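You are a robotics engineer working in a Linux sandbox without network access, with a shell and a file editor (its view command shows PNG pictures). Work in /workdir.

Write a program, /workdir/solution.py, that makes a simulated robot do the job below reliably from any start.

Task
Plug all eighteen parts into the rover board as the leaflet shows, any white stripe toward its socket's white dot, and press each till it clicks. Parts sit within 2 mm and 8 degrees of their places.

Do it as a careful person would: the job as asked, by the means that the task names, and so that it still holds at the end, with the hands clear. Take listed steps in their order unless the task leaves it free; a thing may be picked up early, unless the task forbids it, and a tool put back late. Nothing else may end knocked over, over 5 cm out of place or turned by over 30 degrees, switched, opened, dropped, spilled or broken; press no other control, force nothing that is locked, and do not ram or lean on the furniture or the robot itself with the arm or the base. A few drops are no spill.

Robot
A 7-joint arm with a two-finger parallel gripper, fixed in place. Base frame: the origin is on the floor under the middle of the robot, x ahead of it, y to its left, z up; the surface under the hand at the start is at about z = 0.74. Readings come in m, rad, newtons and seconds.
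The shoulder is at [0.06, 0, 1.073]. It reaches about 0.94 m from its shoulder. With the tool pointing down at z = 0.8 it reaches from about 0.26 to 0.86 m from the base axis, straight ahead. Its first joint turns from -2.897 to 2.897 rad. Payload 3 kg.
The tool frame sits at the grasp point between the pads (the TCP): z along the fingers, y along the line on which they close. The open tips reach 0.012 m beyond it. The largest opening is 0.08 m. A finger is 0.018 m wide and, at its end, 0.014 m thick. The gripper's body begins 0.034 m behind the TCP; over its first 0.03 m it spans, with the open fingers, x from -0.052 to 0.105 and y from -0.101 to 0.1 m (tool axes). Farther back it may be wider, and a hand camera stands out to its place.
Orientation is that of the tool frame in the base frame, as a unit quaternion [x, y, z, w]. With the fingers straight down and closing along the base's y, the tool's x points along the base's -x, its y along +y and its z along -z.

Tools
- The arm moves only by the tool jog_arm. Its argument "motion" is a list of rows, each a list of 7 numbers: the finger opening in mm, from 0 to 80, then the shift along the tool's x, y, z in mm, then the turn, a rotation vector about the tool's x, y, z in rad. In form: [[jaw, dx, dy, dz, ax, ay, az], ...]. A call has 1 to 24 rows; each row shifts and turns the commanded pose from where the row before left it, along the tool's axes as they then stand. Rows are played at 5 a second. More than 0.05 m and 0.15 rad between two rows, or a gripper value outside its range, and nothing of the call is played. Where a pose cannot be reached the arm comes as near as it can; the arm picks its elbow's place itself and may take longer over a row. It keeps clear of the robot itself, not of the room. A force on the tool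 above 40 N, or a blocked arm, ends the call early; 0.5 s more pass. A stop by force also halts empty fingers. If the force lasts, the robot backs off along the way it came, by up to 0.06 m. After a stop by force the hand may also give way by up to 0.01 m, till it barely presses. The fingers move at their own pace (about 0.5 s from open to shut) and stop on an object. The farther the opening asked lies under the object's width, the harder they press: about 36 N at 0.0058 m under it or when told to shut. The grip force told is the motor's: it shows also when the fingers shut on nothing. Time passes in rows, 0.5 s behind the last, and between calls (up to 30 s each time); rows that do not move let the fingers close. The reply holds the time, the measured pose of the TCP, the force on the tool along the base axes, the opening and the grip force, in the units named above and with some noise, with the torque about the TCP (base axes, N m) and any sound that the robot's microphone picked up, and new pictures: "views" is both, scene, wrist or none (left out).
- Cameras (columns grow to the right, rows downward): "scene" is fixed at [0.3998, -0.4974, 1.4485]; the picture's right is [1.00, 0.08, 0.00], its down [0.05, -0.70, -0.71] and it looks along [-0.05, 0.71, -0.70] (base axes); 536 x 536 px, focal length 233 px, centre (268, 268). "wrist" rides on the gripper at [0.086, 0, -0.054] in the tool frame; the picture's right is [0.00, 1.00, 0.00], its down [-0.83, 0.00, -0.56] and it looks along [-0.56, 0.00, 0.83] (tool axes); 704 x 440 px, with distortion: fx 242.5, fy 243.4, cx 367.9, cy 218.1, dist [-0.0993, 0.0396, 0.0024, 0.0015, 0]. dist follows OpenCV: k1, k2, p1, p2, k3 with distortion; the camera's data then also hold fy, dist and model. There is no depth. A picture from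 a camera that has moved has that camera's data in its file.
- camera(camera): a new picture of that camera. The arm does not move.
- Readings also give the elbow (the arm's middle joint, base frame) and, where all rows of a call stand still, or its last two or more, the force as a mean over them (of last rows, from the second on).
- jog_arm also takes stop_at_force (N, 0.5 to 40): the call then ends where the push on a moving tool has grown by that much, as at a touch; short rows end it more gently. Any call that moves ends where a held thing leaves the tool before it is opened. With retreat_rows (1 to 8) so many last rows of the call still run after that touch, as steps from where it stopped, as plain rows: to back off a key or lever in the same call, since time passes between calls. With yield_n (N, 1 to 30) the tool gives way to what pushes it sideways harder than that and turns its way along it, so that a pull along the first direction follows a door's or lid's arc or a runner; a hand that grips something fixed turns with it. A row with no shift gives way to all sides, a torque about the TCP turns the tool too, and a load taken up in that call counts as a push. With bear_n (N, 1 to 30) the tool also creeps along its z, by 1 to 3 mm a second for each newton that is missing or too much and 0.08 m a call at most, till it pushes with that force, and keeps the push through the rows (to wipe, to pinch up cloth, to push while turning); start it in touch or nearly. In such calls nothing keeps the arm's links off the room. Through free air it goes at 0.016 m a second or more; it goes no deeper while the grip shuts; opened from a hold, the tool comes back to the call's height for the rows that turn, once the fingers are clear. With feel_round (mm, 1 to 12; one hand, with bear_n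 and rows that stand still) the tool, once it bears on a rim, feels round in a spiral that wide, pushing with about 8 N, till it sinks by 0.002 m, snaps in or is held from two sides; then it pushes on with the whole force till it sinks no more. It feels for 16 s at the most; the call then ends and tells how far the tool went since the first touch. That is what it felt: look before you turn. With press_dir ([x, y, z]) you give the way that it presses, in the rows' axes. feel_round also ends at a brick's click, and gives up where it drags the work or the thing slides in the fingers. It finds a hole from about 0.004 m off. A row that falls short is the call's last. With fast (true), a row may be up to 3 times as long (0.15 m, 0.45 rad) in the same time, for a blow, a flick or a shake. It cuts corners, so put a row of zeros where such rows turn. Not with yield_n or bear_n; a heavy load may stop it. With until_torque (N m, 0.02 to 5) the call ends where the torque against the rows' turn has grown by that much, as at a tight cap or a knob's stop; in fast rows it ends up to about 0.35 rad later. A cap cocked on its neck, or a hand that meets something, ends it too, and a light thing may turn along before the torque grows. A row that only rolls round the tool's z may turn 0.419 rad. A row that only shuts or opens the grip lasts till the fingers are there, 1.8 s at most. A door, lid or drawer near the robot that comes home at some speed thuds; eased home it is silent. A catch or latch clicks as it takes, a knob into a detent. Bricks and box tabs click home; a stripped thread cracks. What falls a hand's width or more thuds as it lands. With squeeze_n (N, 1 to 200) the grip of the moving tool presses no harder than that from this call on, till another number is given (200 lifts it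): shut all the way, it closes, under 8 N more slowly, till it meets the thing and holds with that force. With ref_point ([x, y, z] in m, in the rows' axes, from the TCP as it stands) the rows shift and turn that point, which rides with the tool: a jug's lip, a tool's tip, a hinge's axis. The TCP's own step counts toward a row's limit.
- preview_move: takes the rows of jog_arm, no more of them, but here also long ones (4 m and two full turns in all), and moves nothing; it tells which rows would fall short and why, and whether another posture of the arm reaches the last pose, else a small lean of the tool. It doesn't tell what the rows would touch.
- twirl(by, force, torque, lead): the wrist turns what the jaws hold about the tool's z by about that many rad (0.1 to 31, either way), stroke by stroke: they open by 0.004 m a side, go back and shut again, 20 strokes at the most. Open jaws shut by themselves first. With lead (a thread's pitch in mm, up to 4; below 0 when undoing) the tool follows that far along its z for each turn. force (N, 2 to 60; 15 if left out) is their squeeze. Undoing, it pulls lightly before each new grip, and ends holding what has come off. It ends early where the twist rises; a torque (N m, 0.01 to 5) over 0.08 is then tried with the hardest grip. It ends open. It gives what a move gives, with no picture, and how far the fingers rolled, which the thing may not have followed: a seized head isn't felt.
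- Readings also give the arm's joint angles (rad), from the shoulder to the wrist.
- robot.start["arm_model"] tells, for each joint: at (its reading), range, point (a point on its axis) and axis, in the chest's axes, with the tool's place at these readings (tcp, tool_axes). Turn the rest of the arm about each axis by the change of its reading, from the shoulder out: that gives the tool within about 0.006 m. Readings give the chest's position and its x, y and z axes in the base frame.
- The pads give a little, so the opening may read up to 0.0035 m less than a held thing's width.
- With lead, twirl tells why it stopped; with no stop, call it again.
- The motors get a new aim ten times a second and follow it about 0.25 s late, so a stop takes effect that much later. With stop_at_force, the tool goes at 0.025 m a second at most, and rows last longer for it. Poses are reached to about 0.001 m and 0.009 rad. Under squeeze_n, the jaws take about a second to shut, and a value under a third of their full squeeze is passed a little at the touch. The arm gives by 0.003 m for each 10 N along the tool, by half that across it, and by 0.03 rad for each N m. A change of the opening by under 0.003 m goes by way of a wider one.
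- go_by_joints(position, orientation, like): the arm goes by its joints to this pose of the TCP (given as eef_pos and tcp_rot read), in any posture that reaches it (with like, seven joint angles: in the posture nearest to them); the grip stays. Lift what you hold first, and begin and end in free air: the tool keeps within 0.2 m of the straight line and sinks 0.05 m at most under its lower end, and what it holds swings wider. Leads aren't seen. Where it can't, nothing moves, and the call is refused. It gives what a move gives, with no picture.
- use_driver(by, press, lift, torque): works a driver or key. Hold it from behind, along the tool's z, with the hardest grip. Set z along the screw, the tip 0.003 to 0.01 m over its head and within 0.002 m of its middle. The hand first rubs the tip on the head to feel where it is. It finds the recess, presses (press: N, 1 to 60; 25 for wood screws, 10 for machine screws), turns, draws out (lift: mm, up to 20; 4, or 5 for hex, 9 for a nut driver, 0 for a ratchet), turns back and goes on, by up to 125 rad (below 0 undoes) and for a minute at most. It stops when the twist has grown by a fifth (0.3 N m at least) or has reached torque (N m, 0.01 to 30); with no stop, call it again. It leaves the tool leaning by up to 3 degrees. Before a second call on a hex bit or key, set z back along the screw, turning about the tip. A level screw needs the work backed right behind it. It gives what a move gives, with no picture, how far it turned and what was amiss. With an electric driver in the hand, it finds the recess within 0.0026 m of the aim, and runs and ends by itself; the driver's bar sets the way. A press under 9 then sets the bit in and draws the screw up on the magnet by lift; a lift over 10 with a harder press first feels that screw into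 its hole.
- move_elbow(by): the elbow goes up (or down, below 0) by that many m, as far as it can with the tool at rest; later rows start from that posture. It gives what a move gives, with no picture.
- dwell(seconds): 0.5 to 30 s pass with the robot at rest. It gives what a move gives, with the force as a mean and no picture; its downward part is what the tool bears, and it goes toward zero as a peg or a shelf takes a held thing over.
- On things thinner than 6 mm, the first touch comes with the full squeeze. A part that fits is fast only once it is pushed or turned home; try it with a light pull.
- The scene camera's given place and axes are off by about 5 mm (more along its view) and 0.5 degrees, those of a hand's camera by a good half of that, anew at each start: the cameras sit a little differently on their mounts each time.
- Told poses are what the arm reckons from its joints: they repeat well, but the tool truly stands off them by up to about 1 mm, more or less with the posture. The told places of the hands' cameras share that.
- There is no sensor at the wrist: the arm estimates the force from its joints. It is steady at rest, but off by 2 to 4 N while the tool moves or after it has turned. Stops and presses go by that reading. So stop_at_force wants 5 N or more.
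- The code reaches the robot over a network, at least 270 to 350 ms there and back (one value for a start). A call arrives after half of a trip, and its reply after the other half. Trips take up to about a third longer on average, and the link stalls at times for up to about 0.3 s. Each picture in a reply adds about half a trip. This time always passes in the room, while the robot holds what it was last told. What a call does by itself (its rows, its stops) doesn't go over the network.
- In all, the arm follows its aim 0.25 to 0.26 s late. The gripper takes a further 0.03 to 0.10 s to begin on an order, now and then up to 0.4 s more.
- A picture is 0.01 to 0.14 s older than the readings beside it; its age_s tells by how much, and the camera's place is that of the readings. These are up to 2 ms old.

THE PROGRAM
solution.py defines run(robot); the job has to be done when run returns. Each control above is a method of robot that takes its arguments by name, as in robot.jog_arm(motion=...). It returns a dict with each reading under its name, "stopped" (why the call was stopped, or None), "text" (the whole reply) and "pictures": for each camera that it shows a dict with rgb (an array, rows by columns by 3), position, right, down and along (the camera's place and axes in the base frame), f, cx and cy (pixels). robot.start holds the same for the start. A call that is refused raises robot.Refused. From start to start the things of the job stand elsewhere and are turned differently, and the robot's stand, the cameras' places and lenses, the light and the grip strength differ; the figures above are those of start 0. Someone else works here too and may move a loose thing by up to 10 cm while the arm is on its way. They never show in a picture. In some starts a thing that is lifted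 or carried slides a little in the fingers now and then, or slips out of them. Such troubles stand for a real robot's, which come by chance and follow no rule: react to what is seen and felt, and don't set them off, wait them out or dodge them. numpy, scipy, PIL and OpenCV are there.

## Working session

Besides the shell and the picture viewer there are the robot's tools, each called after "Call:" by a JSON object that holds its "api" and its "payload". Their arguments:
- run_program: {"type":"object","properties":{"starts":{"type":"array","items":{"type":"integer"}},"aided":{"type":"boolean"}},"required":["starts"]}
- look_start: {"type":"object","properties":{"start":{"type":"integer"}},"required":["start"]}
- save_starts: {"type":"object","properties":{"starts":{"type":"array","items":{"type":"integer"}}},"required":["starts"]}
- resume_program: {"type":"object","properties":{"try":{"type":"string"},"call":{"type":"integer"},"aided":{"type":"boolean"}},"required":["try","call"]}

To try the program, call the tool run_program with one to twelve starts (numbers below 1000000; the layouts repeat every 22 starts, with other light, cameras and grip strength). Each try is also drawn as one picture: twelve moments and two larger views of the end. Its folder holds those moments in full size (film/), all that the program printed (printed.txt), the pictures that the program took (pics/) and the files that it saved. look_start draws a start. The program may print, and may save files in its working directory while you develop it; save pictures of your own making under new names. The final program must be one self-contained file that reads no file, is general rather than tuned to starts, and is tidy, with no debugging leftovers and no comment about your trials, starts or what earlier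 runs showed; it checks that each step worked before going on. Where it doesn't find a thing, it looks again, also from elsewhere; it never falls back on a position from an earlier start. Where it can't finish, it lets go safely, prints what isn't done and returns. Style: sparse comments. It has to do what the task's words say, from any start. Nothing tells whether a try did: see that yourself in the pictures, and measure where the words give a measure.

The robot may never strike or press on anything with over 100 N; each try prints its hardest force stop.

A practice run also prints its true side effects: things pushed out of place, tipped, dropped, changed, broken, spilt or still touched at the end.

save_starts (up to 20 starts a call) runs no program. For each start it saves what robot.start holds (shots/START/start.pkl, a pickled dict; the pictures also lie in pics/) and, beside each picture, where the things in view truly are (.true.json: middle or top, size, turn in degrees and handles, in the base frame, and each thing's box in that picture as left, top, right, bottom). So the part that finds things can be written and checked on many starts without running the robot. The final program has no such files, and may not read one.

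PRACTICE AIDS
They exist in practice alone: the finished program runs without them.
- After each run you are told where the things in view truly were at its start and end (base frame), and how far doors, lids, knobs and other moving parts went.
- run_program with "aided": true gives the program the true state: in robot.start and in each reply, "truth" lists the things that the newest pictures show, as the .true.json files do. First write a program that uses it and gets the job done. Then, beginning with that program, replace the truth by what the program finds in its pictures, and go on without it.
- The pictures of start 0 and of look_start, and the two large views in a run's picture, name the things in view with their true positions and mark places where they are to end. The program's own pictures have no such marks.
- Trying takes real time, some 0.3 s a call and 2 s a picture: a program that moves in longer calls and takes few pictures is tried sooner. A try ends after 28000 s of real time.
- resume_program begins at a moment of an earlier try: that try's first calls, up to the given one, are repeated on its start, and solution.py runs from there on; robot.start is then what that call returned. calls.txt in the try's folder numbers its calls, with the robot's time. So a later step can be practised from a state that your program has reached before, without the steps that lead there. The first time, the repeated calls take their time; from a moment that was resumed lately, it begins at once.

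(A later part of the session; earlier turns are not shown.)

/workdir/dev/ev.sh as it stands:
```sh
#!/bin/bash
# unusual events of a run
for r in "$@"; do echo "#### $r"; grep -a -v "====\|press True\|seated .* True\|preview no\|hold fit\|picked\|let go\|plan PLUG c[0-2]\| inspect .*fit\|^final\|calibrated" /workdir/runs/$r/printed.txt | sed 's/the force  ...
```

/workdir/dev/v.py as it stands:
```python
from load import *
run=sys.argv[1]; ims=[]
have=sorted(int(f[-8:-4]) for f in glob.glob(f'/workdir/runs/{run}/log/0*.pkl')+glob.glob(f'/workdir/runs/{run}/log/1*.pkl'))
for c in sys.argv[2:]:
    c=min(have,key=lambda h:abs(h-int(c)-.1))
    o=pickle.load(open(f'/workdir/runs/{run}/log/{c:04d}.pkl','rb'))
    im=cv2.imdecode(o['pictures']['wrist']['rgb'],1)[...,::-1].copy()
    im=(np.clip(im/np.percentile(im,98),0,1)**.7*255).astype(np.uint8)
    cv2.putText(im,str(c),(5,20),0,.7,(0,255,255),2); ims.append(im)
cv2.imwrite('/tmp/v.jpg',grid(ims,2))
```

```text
truly, at the start (base frame, m): controller module middle [0.238, 0.463, 0.749], turned -80.0 degrees; gyro module middle [0.633, 0.146, 0.748], turned -56.0 degrees; radio module middle [0.468, 0.297, 0.759], turned -153.0 degrees; regulator module middle [0.629, 0.224, 0.751], turned -10.0 degrees; buzzer module middle [0.363, 0.608, 0.749], turned -136.0 degrees; motor driver module middle [0.44, 0.666, 0.751], turned -131.0 degrees; motor driver module middle [0.361, 0.344, 0.758], turned 18.0 degrees; motor driver module middle [0.46, 0.414, 0.748], turned 88.0 degrees; motor driver module middle [0.308, 0.489, 0.758], turned 64.0 degrees; relay middle [0.167, 0.625, 0.751], turned -139.0 degrees; relay middle [0.669, 0.319, 0.751], turned 44.0 degrees; terminal plug middle [0.362, 0.537, 0.757], turned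 84.0 degrees; terminal plug middle [0.705, 0.297, 0.75], turned -74.0 degrees; terminal plug middle [0.386, 0.679, 0.75], turned -149.0 degrees; terminal plug middle [0.497, 0.15, 0.746], turned 12.0 degrees; brown fuse middle [0.303, 0.378, 0.75], turned -80.0 degrees
truly, at the end (base frame, m): controller module middle [0.448, 0.54, 0.773], turned -58.0 degrees; gyro module middle [0.479, 0.49, 0.773], turned -57.0 degrees; radio module middle [0.505, 0.449, 0.775], turned -58.0 degrees; regulator module middle [0.531, 0.408, 0.774], turned -58.0 degrees; buzzer module middle [0.553, 0.374, 0.773], turned -59.0 degrees; motor driver module middle [0.483, 0.579, 0.775], turned -58.0 degrees; motor driver module middle [0.528, 0.507, 0.775], turned -58.0 degrees; motor driver module middle [0.55, 0.472, 0.775], turned -58.0 degrees; motor driver module middle [0.505, 0.543, 0.775], turned -58.0 degrees; relay middle [0.595, 0.401, 0.775], turned -58.0 degrees; relay middle [0.574, 0.435, 0.775], turned -58.0 degrees; terminal plug middle [0.571, 0.535, 0.773], turned -58.0 degrees; terminal plug middle [0.526, 0.606, 0.774], turned -58.0 degrees; terminal plug middle [0.548, 0.57, 0.774], turned -58.0 degrees; terminal plug middle [0.593, 0.499, 0.774], turned -58.0 degrees; brown fuse middle [0.625, 0.467, 0.773], turned -58.0 degrees
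 0.7  0.6] tilt 0
[998 2251s r2267] ==== GYRO
[1002 2269s r2282]  inspect [ 341. -103.    8.] gyro [ 341. -103.    8.] tilt 0 fit 0.89 truth d[-1.2  0.  -0.5] tilt 0 3
[1003 2269s r2285]  plan PLUG c0.0 axy slant 0 pick 0 goal 0 lv1 hold 0.58 -> [-32. -50.  32.] tilt 0 
[1012 2290s r2296]  picked w 16.1/16.6
[1013 2294s r2300]  hold fit [0.  0.4 0.5 0.1 0.1 0.1] w 16.1 truth d[-0.4  0.3  0.4] tilt 0
[1028 2317s r2321]  press True 7.4/0 5.7/0 5.5/2 4.9/4 4.4/6 3.8/7 3.7/8 3.0/9 2.8/11 0.3/9* 0.2/3 0.2/1 xy [-0.3 -0.3]
[1030 2320s r2324]  seated GYRO True 1 [ 0.8  0.2  1.7 -0.9 -0.7  0.3] truth d[-1.3  0.2  1.1] tilt 1
[1030 2320s r2324] ==== RADIO
[1034 2336s r2337]  inspect [ 125. -162.   19.] radio [ 125. -162.   19.] tilt 0 fit 0.59 truth d[-1.3 -0.  -0. ] tilt 0 2
[1035 2336s r2339]  plan PLUG c0.0 axy slant 0 pick 0 goal 0 lv1 hold 0.57 -> [ 17. -50.  36.] tilt 0 
[1046 2361s r2354]  picked w 16.1/16.3
[1047 2365s r2360]  hold fit [ 0.1  0.4  0.5  0.2 -0.1  0.1] w 16.1 truth d[-0.9  0.7  0.9] tilt 2
[1065 2393s r2383]  press True 7.7/0 6.3/0 5.6/2 4.7/3 4.2/5 3.7/6 2.8/8 2.6/8 1.7/9 0.6/8 -0.4/8* -0.5/9 -1.1/10 -1.1/5 -1.1/1 xy [-0.2  0. ]
[1067 2396s r2386]  seated RADIO True 1 [ 0.2  0.1 -0.2  1.8 -0.3 -0.2] truth d[-1.7  0.3 -0.5] tilt 2
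[1067 2396s r2386] ==== 5 V
[1071 2412s r2399]  inspect [272. -65.  11.] regulator [272. -65.  11.] tilt 1 fit 0.67 truth d[-0.6  0.5  0.2] tilt 0 1
[1072 2412s r2401]  plan PLUG c0.0 axy slant 0 pick 1 goal 0 lv1 hold 0.56 -> [ 65. -50.  34.] tilt 0 
[1080 2429s r2410]  picked w 16.9/17.2
[1081 2432s r2415]  hold fit [ 0.   0.4  0.4  0.  -0.1  0. ] w 16.9 truth d[0.  0.2 0.6] tilt 0
[1098 2459s r2435]  press True 7.0/0 6.5/1 5.7/2 4.7/3 4.4/5 3.4/7 3.3/8 2.6/9 2.3/11 2.3/11 0.5/8* -1.0/9 -1.0/3 -1.0/2 xy [-0.2 -0.1]
[1100 2463s r2438]  seated 5 V True 1 [ 1.   0.3  0.5 -0.1 -0.1  0.3] truth d[-1.2  0.5 -0.2] tilt 0
[1107 2494s r2467] end rss 285 cpu 355
final MOTOR 1 [-1.3  0.9  0.3] tilt 0 | MOTOR 2 [-1.1  0.3  0.3] tilt 0 | MOTOR 3 [-1.2  1.1 -0.7] tilt 1 | MOTOR 4 [-1.1  0.5  0.3] tilt 2 | 7.5 A [-0.9  0.6 -0.1] tilt 1 | 10 A  | 15 A  | DRIVE 1 [-1.4  1.1 -0.1] tilt 1 | DRIVE 2 [-1.2  0.5 -0.1] tilt 0 | DRIVE 3 [-0.5  0.7 -0.1] tilt 1 | DRIVE 4 [-1.2  0.7 -0.1] tilt 0 | K1 [-1.1  1.2  0.4] tilt 0 | K2 [-1.1  0.9  0.4] tilt 1 | MCU [-1.1  0.7  0.6] tilt 0 | GYRO [-1.3  0.2  1.1] tilt 1 | RADIO [-1.7  0.3 -0.5] tilt 2 | 5 V [-1.2  0.5 -0.2] tilt 0 | BUZZER [-0.7  0.9  0.4] tilt 1
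all eighteen parts are plugged in

start 2: the program ran to its end; ended at 1654 s after 738 calls; force stops 0; side effects: none; picture: runs/025_start2/film.png
truly, at the start (base frame, m): controller module middle [0.651, 0.278, 0.749], turned -53.0 degrees; gyro module middle [0.333, 0.293, 0.75], turned 20.0 degrees; radio module middle [0.564, 0.337, 0.752], turned -77.0 degrees; regulator module middle [0.465, 0.375, 0.751], turned -173.0 degrees; buzzer module middle [0.213, 0.436, 0.749], turned 36.0 degrees; motor driver module middle [0.195, 0.796, 0.751], turned 176.0 degrees; motor driver module middle [0.551, 0.268, 0.751], turned 22.0 degrees; motor driver module middle [0.384, 0.364, 0.758], turned 164.0 degrees; motor driver module middle [0.414, 0.163, 0.751], turned 24.0 degrees; relay middle [0.161, 0.528, 0.751], turned -99.0 degrees; relay middle [0.348, 0.727, 0.751], turned -15.0 degrees; terminal plug middle [0.271, 0.766, 0.75], turned -103.0 degrees; terminal plug middle [0.202, 0.646, 0.757], turned 25.0 degrees; terminal plug middle [0.156, 0.746, 0.75], turned -81.0 degrees; terminal plug middle [0.195, 0.475, 0.75], turned 160.0 degrees; brown fuse middle [0.262, 0.561, 0.757], turned -49.0 degrees
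truly, at the end (base frame, m): controller module middle [0.377, 0.61, 0.773], turned -59.0 degrees; gyro module middle [0.409, 0.561, 0.772], turned -59.0 degrees; radio module middle [0.435, 0.52, 0.776], turned -59.0 degrees; regulator module middle [0.46, 0.479, 0.774], turned -59.0 degrees; buzzer module middle [0.482, 0.445, 0.773], turned 122.0 degrees; motor driver module middle [0.435, 0.614, 0.775], turned -58.0 degrees; motor driver module middle [0.457, 0.578, 0.775], turned -58.0 degrees; motor driver module middle [0.412, 0.649, 0.775], turned -58.0 degrees; motor driver module middle [0.479, 0.543, 0.775], turned -58.0 degrees; relay middle [0.524, 0.472, 0.775], turned -58.0 degrees; relay middle [0.503, 0.506, 0.775], turned -59.0 degrees; terminal plug middle [0.477, 0.641, 0.774], turned -58.0 degrees; terminal plug middle [0.5, 0.605, 0.774], turned -58.0 degrees; terminal plug middle [0.522, 0.57, 0.773], turned -58.0 degrees; terminal plug middle [0.455, 0.676, 0.773], turned -58.0 degrees; brown fuse middle [0.554, 0.538, 0.773], turned -58.0 degrees
10 1.1/12 0.0/10* -0.7/10 -0.8/5 -0.8/4 -0.8/2 xy [-0.6 -0.4]
[637 1410s r1546]  seated GYRO False 1 [ 1.7  0.2  1.8  0.3 -0.8 -1.4] truth d[-0.7  0.5  0.1] tilt 1
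[641 1424s r1559] ==== RADIO
[645 1442s r1571]  inspect [240. -38.  12.] radio [240. -37.  12.] tilt 1 fit 0.60 truth d[-0.5  0.3 -0.3] tilt 0 2
[646 1442s r1573]  plan PLUG c0.0 axy slant 0 pick 1 goal 0 lv1 hold 0.57 -> [ 17. -50.  36.] tilt 0 
[655 1462s r1582]  picked w 15.9/16.3
[656 1465s r1587]  hold fit [-0.  -0.1 -0.5 -0.1  0.1 -0. ] w 15.9 truth d[-1.   0.1  0.5] tilt 0
[672 1489s r1605]  press True 7.7/0 6.9/2 5.7/3 5.4/5 5.0/6 4.6/7 4.2/10 3.6/10 3.4/10 1.6/8* 0.6/9 0.5/3 0.5/2 xy [0.3 0.1]
[674 1492s r1608]  seated RADIO True 1 [ 0.2  0.6  0.6 -0.3  0.2 -1.6] truth d[-1.1  0.8  0.5] tilt 0
[674 1492s r1608] ==== 5 V
[678 1507s r1621]  inspect [ 155. -101.   11.] regulator [ 155. -101.   11.] tilt 79 fit 0.65 truth d[-0.8  0.   0.2] tilt 79 1
[679 1507s r1628]  plan move c3.3 axy slant 45 pick 34c goal 45 lv1 hold 0.57 -> [179. -86.  11.] tilt 0 
[687 1530s r1636]  picked w 17.2/17.2
[690 1543s r1647]  hold fit [ 0.  -0.1  1.1 -0.1 27.2 -0. ] w 17.2 truth d[ 0.6 -0.1  0.9] tilt 2
[695 1552s r1653]  let go 30.1/1 27.2/1 25.3/1 24.6/2 24.6/4
[700 1569s r1670]  inspect [179. -86.  13.] regulator [184. -85.  11.] tilt 1 fit 0.72 truth d[-0.9 -0.5  0.4] tilt 0 1
[701 1569s r1671]  plan PLUG c0.0 axy slant 0 pick 1 goal 0 lv1 hold 0.56 -> [ 65. -50.  34.] tilt 0 
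[710 1589s r1680]  picked w 16.8/17.2
[711 1592s r1683]  hold fit [-0.  -0.  -0.6 -0.1  0.1  0. ] w 16.8 truth d[-1.6 -0.1 -0.8] tilt 0
[728 1617s r1701]  press True 7.7/0 6.7/2 5.7/3 5.4/4 5.2/5 4.7/8 4.3/10 3.4/9 3.2/9 1.3/8* 1.2/8 0.3/8 0.3/4 0.3/2 xy [0.7 0. ]
[730 1620s r1703]  seated 5 V True 1 [ 0.9  0.8  1.1 -0.5 -1.5 -1.3] truth d[-1.1  0.2 -0.2] tilt 0
[736 1643s r1719]  seated 10 A True 3 [-0.   1.6 -0.7 -1.6 -0.6 -0.1] 
[737 1652s r1730] end rss 277 cpu 239
final MOTOR 1 [-0.8 -0.6 -0.7] tilt 0 | MOTOR 2 [-1.4 -0.5  0.3] tilt 0 | MOTOR 3 [-0.7 -0.1  0.3] tilt 0 | MOTOR 4 [-1.4  0.  -0.7] tilt 0 | 7.5 A [-1.3  0.4 -0.1] tilt 0 | 10 A  | 15 A  | DRIVE 1 [-0.7 -0.3 -0.1] tilt 1 | DRIVE 2 [-0.8  0.6 -0.1] tilt 0 | DRIVE 3 [-0.6  0.2 -0.1] tilt 0 | DRIVE 4 [-1.3  0.3 -0.1] tilt 0 | K1 [-1.2  1.   0.4] tilt 0 | K2 [-1.2  0.8  0.4] tilt 1 | MCU [-0.2 -0.7  0.6] tilt 0 | GYRO [-0.7  0.5  0.1] tilt 1 | RADIO [-1.1  0.8  0.5] tilt 0 | 5 V [-1.1  0.2 -0.2] tilt 0 | BUZZER [-0.6  0.8  0.4] tilt 0
all eighteen parts are plugged in

start 17: the program ran to its end; ended at 2105 s after 888 calls; force stops 0; side effects: none; picture: runs/025_start17/film.png
truly, at the start (base frame, m): controller module middle [0.256, 0.544, 0.756], turned -42.0 degrees; gyro module middle [0.149, 0.717, 0.755], turned -70.0 degrees; radio module middle [0.374, 0.216, 0.752], turned -100.0 degrees; regulator module middle [0.449, 0.283, 0.751], turned -137.0 degrees; buzzer module middle [0.304, 0.585, 0.749], turned 78.0 degrees; motor driver module middle [0.27, 0.816, 0.751], turned 125.0 degrees; motor driver module middle [0.136, 0.542, 0.748], turned -63.0 degrees; motor driver module middle [0.539, 0.452, 0.751], turned 96.0 degrees; motor driver module middle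 [0.479, 0.316, 0.751], turned 163.0 degrees; relay middle [0.074, 0.71, 0.751], turned 40.0 degrees; relay middle [0.267, 0.745, 0.751], turned 96.0 degrees; terminal plug middle [0.344, 0.547, 0.751], turned 18.0 degrees; terminal plug middle [0.523, 0.372, 0.75], turned 67.0 degrees; terminal plug middle [0.11, 0.565, 0.746], turned 115.0 degrees; terminal plug middle [0.317, 0.296, 0.75], turned -66.0 degrees; red fuse middle [0.414, 0.462, 0.758], turned 147.0 degrees
truly, at the end (base frame, m): controller module middle [0.342, 0.646, 0.773], turned -58.0 degrees; gyro module middle [0.373, 0.597, 0.772], turned -58.0 degrees; radio module middle [0.399, 0.555, 0.776], turned -58.0 degrees; regulator module middle [0.425, 0.515, 0.775], turned -58.0 degrees; buzzer module middle [0.446, 0.481, 0.773], turned 121.0 degrees; motor driver module middle [0.399, 0.649, 0.775], turned -58.0 degrees; motor driver module middle [0.443, 0.578, 0.775], turned -58.0 degrees; motor driver module middle [0.377, 0.684, 0.775], turned -58.0 degrees; motor driver module middle [0.421, 0.614, 0.776], turned -58.0 degrees; relay middle [0.489, 0.507, 0.775], turned -58.0 degrees; relay middle [0.467, 0.541, 0.775], turned -58.0 degrees; terminal plug middle [0.465, 0.641, 0.773], turned -58.0 degrees; terminal plug middle [0.42, 0.712, 0.773], turned -58.0 degrees; terminal plug middle [0.487, 0.606, 0.774], turned -58.0 degrees; terminal plug middle [0.442, 0.677, 0.774], turned -58.0 degrees; brown fuse middle [0.519, 0.573, 0.773], turned -58.0 degrees
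lv1 hold 0.58 -> [-32. -50.  32.] tilt 0 
[782 1860s r1847]  picked w 15.7/16.6
[783 1864s r1851]  hold fit [-0.   0.7 -0.2  0.   0.2  0. ] w 15.7 truth d[0.5 0.3 0.6] tilt 1
[802 1893s r1873]  press True 7.6/0 6.6/-1 5.7/0 4.9/2 4.7/4 4.4/6 3.8/8 3.7/9 2.9/9 2.5/10 0.8/8* 0.1/8 0.0/4 0.0/3 0.0/3 0.0/1 xy [ 0.4 -0.9]
[804 1897s r1876]  seated GYRO False 1 [ 1.7  0.2  2.  -0.7 -0.1 -0.3] truth d[0.1 1.  0.1] tilt 1
[808 1912s r1885] ==== RADIO
[812 1930s r1897]  inspect [ 291. -252.   12.] radio [ 291. -252.   12.] tilt 1 fit 0.62 truth d[-0.1  0.8  0. ] tilt 0 2
[813 1930s r1898]  plan PLUG c0.0 axy slant 0 pick 1 goal 0 lv1 hold 0.57 -> [ 17. -50.  36.] tilt 0 
[822 1950s r1908]  picked w 15.7/16.3
[823 1954s r1913]  hold fit [-0.   0.7 -0.6 -0.  -0.  -0.2] w 15.7 truth d[-0.5  0.4 -0.1] tilt 0
[839 1980s r1930]  press True 7.6/0 6.7/2 5.7/4 5.3/6 5.0/7 5.0/8 4.8/10 4.7/10 3.6/10 1.7/9* 0.9/8 0.8/3 0.8/1 xy [ 0.5 -0.3]
[841 1983s r1933]  seated RADIO True 1 [ 0.1  0.   0.4  0.2  1.2 -0.5] truth d[0.5 0.6 0.5] tilt 0
[841 1983s r1933] ==== 5 V
[845 1998s r1944]  inspect [ 273. -153.   10.] regulator [ 273. -153.   11.] tilt 1 fit 0.69 truth d[0.9 0.7 0.2] tilt 0 1
[846 1998s r1946]  plan PLUG c0.0 axy slant 0 pick 1 goal 0 lv1 hold 0.56 -> [ 65. -50.  34.] tilt 0 
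[856 2022s r1957]  picked w 16.8/17.2
[857 2027s r1962]  hold fit [ 0.   1.1 -0.1  0.  -0.1  0.1] w 16.8 truth d[0.  1.3 0.1] tilt 0
[874 2053s r1979]  press True 7.9/0 6.2/2 5.9/3 5.5/5 5.0/8 4.7/8 4.2/9 3.3/11 2.9/11 2.9/11 0.8/10* 0.6/10 0.5/6 0.5/2 xy [ 0.7 -0.2]
[876 2057s r1982]  seated 5 V True 1 [ 0.5  0.2  1.2 -0.1  1.3  0.8] truth d[0.2 1.2 0.8] tilt 0
[882 2080s r1999]  seated 7.5 A False 3 [-0.2 -0.   0.1  7.9  2.   1.5] truth d[ 1.4  0.9 -0.1] tilt 4
[885 2091s r2007]  seated 7.5 A True 3 [0.1 0.1 0.6 5.4 0.3 0.4] truth d[ 1.4  0.9 -0.1] tilt 4
[885 2091s r2007]  seated 10 A True 3 [ 0.2 -0.1 -0.2  6.1  0.5  0.6] 
[887 2103s r2024] end rss 277 cpu 274
final MOTOR 1 [ 1.   1.2 -0.7] tilt 0 | MOTOR 2 [0.3 1.1 0.3] tilt 0 | MOTOR 3 [ 1.   1.3 -0.7] tilt 0 | MOTOR 4 [0.4 1.2 0.3] tilt 0 | 7.5 A [ 1.4  0.9 -0.1] tilt 4 | 10 A  | 15 A  | DRIVE 1 [ 1.7  0.9 -0.1] tilt 1 | DRIVE 2 [ 1.   0.8 -0.1] tilt 1 | DRIVE 3 [0.4 0.7 0.9] tilt 1 | DRIVE 4 [ 0.6  0.1 -0.1] tilt 2 | K1 [0.7 0.6 0.4] tilt 3 | K2 [1.2 1.1 0.4] tilt 0 | MCU [1.2 1.  0.6] tilt 0 | GYRO [0.1 1.  0.1] tilt 1 | RADIO [0.5 0.6 0.5] tilt 0 | 5 V [0.2 1.2 0.8] tilt 0 | BUZZER [0.2 0.8 0.4] tilt 3
all eighteen parts are plugged in
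```

```bash
cd /workdir/dev; W=200 ./ev.sh 025_start6 | grep -v "no way to grip" | head -50
```

```text
#### 025_start6
[30 82s r553] survey 18 holder [  -3. -185.    7.] [   5. -292.] [-384. -120.] [ 32.7 150.8] terminal plug [ -78. -217.   14.] tilt 90 fit 0.81; motor driver [ -74. -109.    8.] tilt 112 fit 0.47; blu
[45 159s r611]    ! row 24: the held thing left the tool; the command ['stopped in row 24: the held thing left the tool; the commanded pose is now the measured one'] [39.2 36.6 65.3] [ 0.5 -2.  -0.9] 
7.5 A: the arm was stopped on its way
[71 261s r701]  inspect [20. 49. 23.] NOTHING 18
[76 287s r725]  plan pinch c19.8 axx slant 87 pick 26c goal 24c lv0 hold 0.45 -> [ -7. -62.  24.] tilt 90 
[100 348s r772]  plan PLUG c6.4 axx slant 35 pick 56 goal 35c lv1 hold 0.14 -> [65. 61. 33.] tilt 0 
[133 429s r822]  plan PLUG c4.7 axy slant 55 pick 36c goal 55 lv1 hold 0.34 -> [105.  61.  33.] tilt 0 
[174 520s r884]  plan PLUG c3.0 axx slant 25 pick 64 goal 25c lv1 hold 0.37 -> [85. 34. 33.] tilt 0 
[185 557s r897]    ! row 21: the held thing left the tool; the command ['stopped in row 21: the held thing left the tool; the commanded pose is now the measured one'] [82.2 21.  64.9] [-0.3  0.2  1.9]
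15 A: the arm was stopped on its way
[381 1134s r1444]  plan move c5.7 axx slant 60 pick 31c goal 55 lv1 hold 0.30 -> [ 233. -185.   18.] tilt 5 
[475 1345s r1595]  plan move c1.2 axy slant 0 pick 1 goal 0 lv1 hold 0.58 -> [-166. -131.   19.] tilt 0 
[570 1547s r1749]  plan move c7.3 axx slant 90 pick 20 goal 0 lv1 hold 0.61 -> [-175. -263.    8.] tilt 90 
[582 1589s r1770]    ! row 8: the held thing left the tool; the commande ['heard: thud, thud', 'stopped in row 8: the held thing left the tool; the commanded pose is now the measured one'] [-170.3 -26
DRIVE 4: the arm was stopped on its way
[591 1612s r1788]  inspect [-170. -263.   10.] NOTHING 8
[607 1661s r1892] survey 10 holder [  -3. -185.    7.] [   5. -292.] [-384. -120.] [ 32.7 150.8] regulator [ 263. -207.    9.] tilt 82 fit 0.47; blue fuse [86. 48. 24.] tilt 89 fit 1.03; red fuse [110
[610 1703s r1922]  inspect [110.  65.  31.] NOTHING 9
[613 1726s r1938]  inspect [ 214. -217.   13.] NOTHING 8
[628 1767s r2037] survey 8 holder [  -3. -185.    7.] [   5. -292.] [-384. -120.] [ 32.7 150.8] regulator [ 263. -207.    9.] tilt 82 fit 0.47; blue fuse [86. 48. 24.] tilt 89 fit 1.03 MISSING Counter
[642 1831s r2113] survey 10 holder [  -3. -185.    7.] [   5. -292.] [-384. -120.] [ 32.7 150.8] regulator [ 263. -207.    9.] tilt 82 fit 0.47; blue fuse [86. 48. 24.] tilt 89 fit 1.03; red fuse [96.
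[675 1934s r2184]  seated K1 False 1 [ 0.7  0.6  2.6 -0.   3.3  0.5] truth d[0.1 0.2 0.5] tilt 0
[715 2031s r2261]  seated K2 False 1 [ 1.6  0.7  2.6  0.4  7.  -0.1] truth d[0.6 0.8 0.5] tilt 3
[861 2370s r2529]  plan move c3.4 axx slant 50 pick 31c goal 50 lv1 hold 0.70 -> [197. -77.  11.] tilt 0 
[1013 2952s r3059]  inspect [21. 82.  8.] NOTHING 2
[1028 3011s r3183] survey 2 holder [  -3. -185.    7.] [   5. -292.] [-384. -120.] [ 32.7 150.8] blue fuse [85. 48. 24.] tilt 91 fit 1.07; radio [ 161. -216.   12.] tilt 2 fit 0.35 MISSING Counter({'m
[1043 3078s r3279] survey 2 holder [  -3. -185.    7.] [   5. -292.] [-384. -120.] [ 32.7 150.8] blue fuse [85. 48. 24.] tilt 91 fit 1.07; radio [ 161. -216.   12.] tilt 2 fit 0.35 MISSING Counter({'m
[1046 3120s r3302]  inspect [ 161. -216.   12.] NOTHING 1
[1061 3165s r3400] survey 1 holder [  -3. -185.    7.] [   5. -292.] [-384. -120.] [ 32.7 150.8] blue fuse [85. 48. 24.] tilt 91 fit 1.07 MISSING Counter({'motor driver': 1})
[1169 3600s r3814] survey 1 holder [  -3. -185.    7.] [   5. -292.] [-384. -120.] [ 32.7 150.8] blue fuse [86. 47. 24.] tilt 88 fit 1.11 MISSING Counter({'motor driver': 1})
[1184 3666s r3917] survey 2 holder [  -3. -185.    7.] [   5. -292.] [-384. -120.] [ 32.7 150.8] blue fuse [86. 47. 24.] tilt 88 fit 1.11; terminal plug [-37.  93.   3.] tilt 130 fit 0.39 MISSING Coun
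[1198 3730s r3999] survey 2 holder [  -3. -185.    7.] [   5. -292.] [-384. -120.] [ 32.7 150.8] blue fuse [86. 47. 24.] tilt 88 fit 1.11; terminal plug [22. 79. 10.] tilt 139 fit 0.35 MISSING Counter
[1205 3791s r4022] end rss 283 cpu 1271
not done: 15 A, DRIVE 4
```

```bash
cd /workdir/dev; W=190 ./ev.sh 025_start9 025_start10 | grep -v "plan move\|plan PLUG"
```

```text
#### 025_start9
[30 79s r541] survey 19 holder [  -2. -185.    7.] [   5. -292.] [-384. -108.] [ 77.5 113.7] relay [ -78. -281.   10.] tilt 90 fit 0.86; blue fuse [ 296. -223.   17.] tilt 178 fit 0.57; brow
[136 335s r762]  inspect [-95. -70.  23.] NOTHING 15
[435 1001s r1284]    ! row 6: touch [] [-295.4  -87.4   33.9] [0.8 1.4 1.4] [ 0.   0.9  0.4  1.5 -0.5  0.8 -0.5]
[464 1047s r1319]  press False 7.3/0 5.9/-0 4.7/0 3.7/1 3.6/4 3.6/6 3.6/8 3.6/10 3.6/11 3.5/13 3.5/14 3.5/14 3.5/16 3.5/18 3.7/8 3.7/5 3.7/4 3.8/1 xy [-0.7 -0.6]
[486 1081s r1346]  press False 7.0/0 6.3/0 4.8/0 3.7/1 3.7/5 3.9/8 3.9/9 3.9/10 3.8/12 3.8/14 3.8/13 3.8/16 3.8/18 4.0/8 4.0/5 4.0/4 4.1/2 xy [-2.  -0.9]
[506 1111s r1371]  press False 7.9/0 6.3/-0 4.9/-0 3.8/2 3.8/4 3.8/7 3.7/10 3.7/11 3.6/12 3.6/13 3.6/16 3.6/18 3.7/8 4.0/4 4.0/1 xy [-0.8 -0.1]
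[527 1143s r1396]  press False 7.4/0 6.0/1 4.8/1 4.0/2 4.0/5 3.9/9 4.0/9 4.0/10 4.0/12 4.0/14 4.0/14 4.0/16 3.9/18 3.8/8 3.9/6 3.9/2 xy [-1.2  0.4]
[549 1176s r1421]  press False 7.3/0 6.1/-1 4.9/-2 3.9/1 3.8/3 3.8/6 3.7/10 3.7/11 3.7/11 3.7/13 3.7/14 3.7/16 3.6/17 3.6/8 3.7/4 3.7/3 3.8/1 xy [-0.7  0.6]
[571 1209s r1446]  press False 7.5/0 5.9/-1 4.4/-1 4.0/1 3.9/5 3.9/8 3.9/8 3.9/10 3.9/12 3.9/14 3.7/15 3.7/15 3.7/17 3.7/18 3.9/8 3.9/5 3.9/2 xy [-1.1  1. ]
[594 1243s r1474]  press False 7.7/0 6.4/0 4.9/1 4.0/2 3.9/5 3.9/7 3.9/9 3.7/10 3.7/12 3.7/13 3.7/13 3.7/16 3.7/17 3.7/19 3.8/9 3.8/4 3.8/3 3.9/1 xy [-0.7 -0.1]
K1: it does not go in
[598 1248s r1478]  PUT AWAY
[764 1658s r1795]    ! row 4: the arm was blocked; the commanded pose is [] [-294.3 -259.2   56.3] [ 1.8 -0.3  1.6] [ 0.9  0.6 -0.2  2.2  1.3 -0.  -1. ]
[765 1660s r1797]    ! row 4: the arm was blocked; the commanded pose is [] [-296.  -259.2   58.2] [4.2 0.6 0.8] [ 0.9  0.6 -0.2  2.2  1.3 -0.  -1. ]
[766 1665s r1800]    ! row 23: the force on the tool passed its limit at [] [-318.5 -223.2   69. ] [4.3 1.  0. ] [ 0.8  0.6 -0.1  2.1  1.3  0.1 -1.4]
[944 2032s r2078]  seated 10 A False 3 [ 0.7  1.1 -0.8  8.2 -1.2 -2.2] 
[948 2052s r2095] end rss 287 cpu 296
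all eighteen parts are plugged in
#### 025_start10
[30 85s r515] survey 18 holder [  -3. -185.    7.] [   5. -294.] [-384. -120.] [ 95.  103.9] gyro [-241.  -91.    7.] tilt 169 fit 0.61; buzzer [-116.  -97.    9.] tilt 179 fit 0.82; blue fu
[199 486s r835]  plan pinch c14.6 axy slant 25 pick 26 goal 25 lv1 hold 1.00 -> [-184.  -89.   10.] tilt 0 
[255 610s r898]  seated MOTOR 2 False 1 [ 0.1 -1.   0.4 -1.9  0.1 -0.4] truth d[-0.1  1.5 -0.6] tilt 0
[334 787s r1113] survey 14 holder [  -3. -185.    7.] [   5. -294.] [-384. -120.] [ 95.  103.9] gyro [-241.  -91.    7.] tilt 169 fit 0.61; buzzer [-116.  -97.    9.] tilt 179 fit 0.82; moto
[342 843s r1146]    ! row 2: the force on the tool passed its limit at  [] [  25.7 -193.8   27.1] [0.  1.  0.2] [ 0.9  0.6  0.2  2.2 -0.3  0.4  0.2]
MOTOR 4: something is in the way
[743 1719s r1820]  press False 7.7/0 6.4/0 4.1/2 4.0/3 3.4/5 2.9/6 1.8/7 0.8/7 -0.1/8 -0.6/9 -1.0/9 -1.9/10 -2.1/12 -2.1/12 -2.2/14 -2.2/5 -2.1/3 -2.1/0 xy [ 2.2 -0.7]
[765 1753s r1847]  press False 7.3/0 6.1/0 4.8/0 3.9/1 3.0/2 2.1/3 1.2/6 0.6/8 0.1/8 -0.4/9 -0.6/9 -0.8/11 -0.9/13 -1.2/15 -1.5/18 -1.4/5 -1.2/1 xy [ 1.  -0.3]
[788 1789s r1873]  press False 7.4/0 6.4/-0 4.6/-0 3.7/-0 2.1/0 1.3/2 1.0/5 0.5/7 0.3/8 -0.1/10 -0.6/12 -0.6/12 -0.7/14 -0.8/17 -0.8/17 -0.5/8 -0.3/4 0.2/1 xy [ 0.8 -0.1]
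[808 1819s r1896]  press False 7.4/0 5.8/-0 4.4/-0 3.7/2 2.6/5 0.8/3 0.0/4 -0.1/6 -0.3/11 -0.3/13 -0.3/14 -0.4/16 -0.4/18 -0.6/4 -0.6/2 xy [ 2.1 -2.2]
[1018 2295s r2298] end rss 272 cpu 344
all eighteen parts are plugged in
```

```bash
cd /workdir/dev; P=../runs/025_start6/printed.txt; awk -F'[[ ]' '($2>=30 && $2<=46)||($2>=170&&$2<=200)||($2>=560&&$2<=592)' $P | cut -c1-420; grep -n "^4[3-6] \|^58[0-3] " ../runs/025_start6/calls.txt | cut -c1-250; head -5 ../runs/025_start6/calls.txt | cut -c1-200
```

```text
[30 82s r553] survey 18 holder [  -3. -185.    7.] [   5. -292.] [-384. -120.] [ 32.7 150.8] terminal plug [ -78. -217.   14.] tilt 90 fit 0.81; motor driver [ -74. -109.    8.] tilt 112 fit 0.47; blue fuse [-178. -262.    3.] tilt 90 fit 1.00; regulator [ 263. -207.    9.] tilt 82 fit 0.47; motor driver [-307. -217.   11.] tilt 2 fit 0.39; red fuse [ 270. -121.    9.] tilt 90 fit 0.70; brown fuse [-217. -189.   23.]
[30 82s r553] ==== 7.5 A
[33 123s r585]  inspect [-217. -189.   23.] brown fuse [-217. -189.   16.] tilt 1 fit 0.94 truth d[0.4 0.6 0.7] tilt 0 18
[34 123s r589]  plan PLUG c0.0 axx slant 0 pick 1 goal 0 lv1 hold 0.76 -> [65. 61. 33.] tilt 0 
[44 154s r608]  picked w 18.2/18.4
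[45 159s r611]    ! stopped in row 24: the held thing left the tool; the command ['stopped in row 24: the held thing left the tool; the commanded pose is now the measured one'] [39.2 36.6 65.3] [ 0.5 -2.  -0.9] [ 0.4  1.   0.7  1.4 -0.7  1.  -2.1]
[46 161s r613]  let go 29.5/-0 38.8/0 56.5/-0 65.3/-1 66.1/-0
[173 520s r881]  inspect [-178. -262.    3.] blue fuse [-178. -262.    3.] tilt 89 fit 0.99 truth d[0.2 0.6 0.3] tilt 90 16
[174 520s r884]  plan PLUG c3.0 axx slant 25 pick 64 goal 25c lv1 hold 0.37 -> [85. 34. 33.] tilt 0 
[183 547s r892]  picked w 18.2/18.4
[185 557s r897]    ! stopped in row 21: the held thing left the tool; the command ['stopped in row 21: the held thing left the tool; the commanded pose is now the measured one'] [82.2 21.  64.9] [-0.3  0.2  1.9] [ 1.1  0.7 -0.2  1.9 -0.2  0.1  0.6]
[186 559s r898]  let go 14.8/-0 39.4/-1 65.0/2 64.9/2 64.8/2
[193 576s r913]  inspect [82. 32. 32.] blue fuse [85. 48. 24.] tilt 91 fit 1.10  16
[199 597s r932]  inspect [85. 48. 24.] blue fuse [86. 48. 24.] tilt 88 fit 1.08  16
[563 1527s r1720]  press True 8.1/0 6.9/1 6.0/2 5.8/4 5.5/5 4.7/8 4.7/9 4.1/10 4.0/9 3.7/10 1.6/8* 1.4/8 1.4/5 1.4/3 1.4/2 xy [ 0.3 -0.2]
[565 1531s r1723]  seated DRIVE 3 True 1 [ 0.1  0.4  1.1 -0.5  1.9  0.1] truth d[-0.2  0.2  1. ] tilt 1
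[565 1531s r1723] ==== DRIVE 4
[569 1547s r1737]  inspect [ -74. -109.    8.] motor driver [ -73. -109.    8.] tilt 110 fit 0.35 truth d[0.7 0.6 0.3] tilt 111 9
[570 1547s r1749]  plan move c7.3 axx slant 90 pick 20 goal 0 lv1 hold 0.61 -> [-175. -263.    8.] tilt 90 
[580 1581s r1763]  picked w 20.3/20.6
[582 1589s r1770]    ! stopped in row 8: the held thing left the tool; the commande ['heard: thud, thud', 'stopped in row 8: the held thing left the tool; the commanded pose is now the measured one'] [-170.3 -265.3   48.5] [-2.3 -2.3 -1.4] [ 1.   0.7  0.5  2.  -0.5  0.6 -1.9]
[583 1591s r1770]  let go 16.2/1 51.2/1 65.8/0 48.5/-1 48.5/1
[591 1612s r1788]  inspect [-170. -263.   10.] NOTHING 8
43:43 152.1 s jog_arm
44:44 154.4 s jog_arm
45:45 159.9 s jog_arm
46:46 161.4 s jog_arm
580:580 1581.2 s jog_arm
581:581 1587.1 s jog_arm
582:582 1589.3 s jog_arm
583:583 1591.0 s jog_arm
1 6.0 s jog_arm
2 10.8 s preview_move
3 15.3 s jog_arm
4 16.9 s preview_move
5 19.9 s jog_arm
```

```bash
cd /workdir/dev; python3 v.py 025_start6 191 192 193 199; cat ../src/50_board.py | sed -n 1,30p; cat ../src/20_models.py
```

```text
# ---------------------------------------------------------------- finding the board

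def plan_view(picture, T, lo, hi, step):
    """The plane z = 0 of the frame T as seen in a picture; rows run along y."""
    x, y = np.meshgrid(np.arange(lo[0], hi[0], step), np.arange(lo[1], hi[1], step))
    P = apply(inv(picture.T) @ T, np.stack([x, y, 0 * x], -1))
    rgb, valid = picture.sample(picture.pixels(P))
    return rgb, valid & (P[..., 2] > 0.4 * norm(P)), norm(P)


def greenness(rgb):
    return ramp((rgb[..., 1] - np.maximum(rgb[..., 0], rgb[..., 2])) / (rgb[..., 1] + 15), 0.06, 0.16)


def board_outline(picture):
    """The likeliest place of a green plate of the board's size, and the share of it that is seen."""
    lo, step = np.array([-400.0, -1000.0]), 4.0
    rgb, valid, distance = plan_view(picture, pose(p=BOARD_TOP * EZ), lo, (1100, 1000), step)
    green = ((2 * cv2.morphologyEx(greenness(rgb), cv2.MORPH_CLOSE, np.ones((5, 5))) - 1) * (valid & (distance < 800))).astype(np.float32)
    x, y = np.meshgrid(*[(np.arange(91) - 45) * step] * 2)
    half, middle = (PCB[1] - PCB[0]) / 2, (PCB[1] + PCB[0]) / 2 * (1, 1, 0)
    best = -1e9, None
    for heading in np.arange(0, 180, 4) * DEG:
        c, s = np.cos(heading), np.sin(heading)
        outside = np.maximum(abs(c * x + s * y) - half[0], abs(c * y - s * x) - half[1])
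        plate = (outside < 0) / np.sum(outside < 0)
        score = cv2.filter2D(green, -1, plate, borderType=cv2.BORDER_CONSTANT)
        score -= cv2.filter2D(np.maximum(green, 0), -1, ((outside > 4) & (outside < 24)) * 2 * plate.max(), borderType=cv2.BORDER_CONSTANT)
        _, top, _, at = cv2.minMaxLoc(score)
        if top > best[0]:
TABLE = 740.0
BOARD_TOP = 761.6
SOCKET_TOP = 7.3
SEAT = 2.0


class Socket:
    """A place on the board: x runs along the rows, away from the white dots, and y toward the leaflet."""

    def __init__(self, label, kind, step, x, y, length, width, row=0.0, dot=None):
        self.label, self.kind, self.step, self.at = label, kind, step, np.array([x, y, 0.0])
        self.dot = None if dot is None else self.at - dot * EX
        solids = [s for k in {-row, row} for s in frame("black", x, y + k, length, width, 1.03, 0, SOCKET_TOP)]
        self.boxes = [(np.array([x - length / 2, y + k - width / 2, 0]), np.array([x + length / 2, y + k + width / 2, SOCKET_TOP]))
                      for k in {-row, row}]
        self.shape = Shape(solids + ([] if dot is None else [prism("white", x - dot, y, 2.9, 0, 0.1)]))
        self.half = length / 2 + 12


SOCKETS = (
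    [Socket(f"MOTOR {i + 1}", "terminal plug", 2, 42 * i - 105, 51, 23, 10.4, 0, 17.0) for i in range(4)]
    + [Socket("7.5 A", "brown fuse", 2, 65, 60.8, 18.5, 6.1), Socket("10 A", "red fuse", 2, 105, 60.8, 18.5, 6.1),
       Socket("15 A", "blue fuse", 2, 85, 34, 18.5, 6.1)]
    + [Socket(f"DRIVE {i + 1}", "motor driver", 3, 42 * i - 105, 0, 22.6, 6.2, 6.33, 16.5) for i in range(4)]
    + [Socket(f"K{i + 1}", "relay", 3, 65 + 40 * i, 0, 19.2, 6.1, 5.5, 15.4) for i in range(2)]
    + [Socket("MCU", "controller", 4, -91, -50, 42.2, 6.2, 7.6, 27.0), Socket("GYRO", "gyro", 4, -32, -50, 22.6, 6.2, 6.33, 16.5),
       Socket("RADIO", "radio", 4, 17, -50, 22.6, 6.2, 6.33, 20.0), Socket("5 V", "regulator", 4, 65, -50, 22.6, 6.2, 6.33, 17.0),
       Socket("BUZZER", "buzzer", 4, 105, -50, 14.2, 6.2)])
PCB = np.array([-133.0, -81.5, -1.6]), np.array([127.0, 75.5, 0.0])
MOUNTING = [((-141, -89.5, -21), (135, 83.5, -13.4)), ((-166, -15, -21), (160, 9, -11))]
HOLDER = (-245, -62, -7), (245, 62, 0)
HOLDER_TOP, RIM = 747.0, 8.0
POCKETS = [(np.array([54.0 * (i % 9 - 4), 30.5 if i < 9 else -30.5, 0]), size) for i, size in enumerate([
    (22.6, 18.9), (23, 10.4), (19.2, 17.1), (18.5, 6.1), (22.6, 18.9), (22.6, 18.9), (23, 10.4), (22.6, 18.9), (6.1, 18.5),
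    (23, 10.4), (14.2, 6.2), (22.6, 18.9), (17.1, 19.2), (21.4, 42.2), (18.5, 6.1), (23, 10.4), (22.6, 18.9), (18.9, 22.6)])]
POCKET_SHAPES = [Shape(frame("black", *at[:2], *size, 1.03, 0, SOCKET_TOP)) for at, size in POCKETS]


class Kind:
    """A type of part: pins toward -z, white stripe toward -x, origin at half its height.

    The solid tagged "key" is the one to grip. The parts without a stripe also don't stand on their pins.
    """

    def __init__(self, solids, colour, striped=True):
        self.height = max(s[3] for s in solids)
        self.shape, self.colour, self.striped = Shape(solids, (0, 0, self.height / 2)), colour, striped
        lo, hi = self.shape.lo, self.shape.hi
        self.size = hi.max(0) - lo.min(0)
        held = self.shape.tags.index("key")
        self.body = lo[held], hi[held]
        self.faces_from = [max(lo[(hi[:, k] > hi[held, k] - 1) & (lo[:, 2] <= lo[held, 2]), 2].min(), 8 - self.height / 2) for k in (0, 1)]
        self.boxes = [(lo[lo[:, 2] == z].min(0), hi[lo[:, 2] == z].max(0)) for z in np.unique(lo[:, 2])]


# colours: lightness against the surroundings, its spread, saturation, hue in degrees
PLAIN = {"black": (-0.9, 0.35, 0, 0), "metal": (-0.1, 0.6, 0, 0), "white": (0.65, 0.3, 0, 0), "gold": (-0.25, 0.55, 0.3, 68)}


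def pins(count, row, height):
    return [block("gold", (i - (count - 1) / 2) * 2.54, y, 0.7, 0.7, 0, height) for y in sorted({-row, row}) for i in range(count)]


def module(length, width, stripe, *on_top, count=7, row=6.35):
    pads = [block("metal", (i - (count - 1) / 2) * 2.54, y, 1.3, 1.3, 14.2, 14.4) for y in (-row, row) for i in range(count)]
    headers = [block("black", 0, y, count * 2.54 + 1.1, 3.3, 6.05, 12.2) for y in (-row, row)]
    return (pins(count, row, 6.05) + headers + [block("key", 0, 0, length, width, 12.2, 14.2)] + pads
            + [block("white", stripe, 0, 3.2, 9.2, 14.2, 14.3), *on_top])


def fuse(colour):
    return Kind([block("metal", x, 0, 5.3, 0.7, 0, 6.7) for x in (-4.6, 4.6)] + [block("key", 0, 0, 18.4, 5.0, 6.7, 19.0)], colour, False)


KINDS = {
    "motor driver": Kind(module(20.6, 15.2, -8.5, block("metal2", 4, 0, 9.1, 8.8, 14.2, 15.1),
                                *[block("metal1", 4, y * 1.32, 9.1, 0.9, 15.1, 23.1) for y in (-3, -1, 1, 3)]), (-0.3, 0.45, 0.2, -45)),
    "gyro": Kind(module(20.5, 16.6, -8.5, block("black1", -1, 0, 4.8, 4.8, 14.2, 15.2), block("gold1", 6.85, 0, 3.9, 6.7, 14.2, 16.6)), (-0.25, 0.45, 0.42, 34)),
    "radio": Kind(module(29, 16.3, -13, block("metal1", -2.04, 0, 11.9, 8.9, 14.2, 16.2), prism("gold1", 10.8, 0, 3.05, 14.2, 23.9, 6)), PLAIN["black"]),
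    "regulator": Kind(module(22.5, 17.2, -9.6, block("metal1", -2.06, 0, 7.7, 7.7, 14.2, 18.6), prism("metal2", 7, 0, 3.1, 14.2, 21.2, 12)), (-0.3, 0.45, 0.22, -153)),
    "controller": Kind(module(44.6, 18.6, -20.5, prism("black1", 1.7, 0, 5.6, 14.2, 15.2, 4), block("metal1", -10.8, 0, 3.8, 5.65, 14.2, 15.7),
                              block("metal2", 18.8, 0, 8.2, 7.5, 14.2, 17.7), count=15, row=7.62), (-0.3, 0.45, 0.28, -107)),
    "relay": Kind(pins(5, 5.5, 6.3) + [block("key", 0, 0, 19.4, 15.5, 6.3, 22), block("white", -7.45, 0, 3.1, 13.3, 22, 22.1)], (-0.05, 0.45, 0.48, 53)),
    "terminal plug": Kind([block("key1", 0, 0, 18.8, 5.7, 0, 6.4), block("key", 0, 0, 22.5, 12.5, 6.4, 20.1), block("white", -9.1, 0, 3.1, 11.1, 20.1, 20.2)]
                          + [s for x in -4.43 + 4.39 * np.arange(4) for s in (prism("metal", x, -3, 1.65, 20.1, 20.2, 10),
                                                                             block("black", x, 3, 3, 3, 20.1, 20.2))], (-0.05, 0.4, 0.27, 149)),
    "brown fuse": fuse((-0.29, 0.45, 0.36, 53)), "red fuse": fuse((-0.19, 0.45, 0.53, 32)), "blue fuse": fuse((-0.09, 0.45, 0.37, -115)),
    "buzzer": Kind(pins(3, 0, 6.4) + [block("key1", 0, 0, 15.5, 15.5, 6.4, 9.2), prism("key", 0, 0, 7.3, 9.2, 18), prism("black", 0, 0, 1.6, 18, 18.1, 10)],
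                   (0.1, 0.45, 0.45, 76), False)}
```

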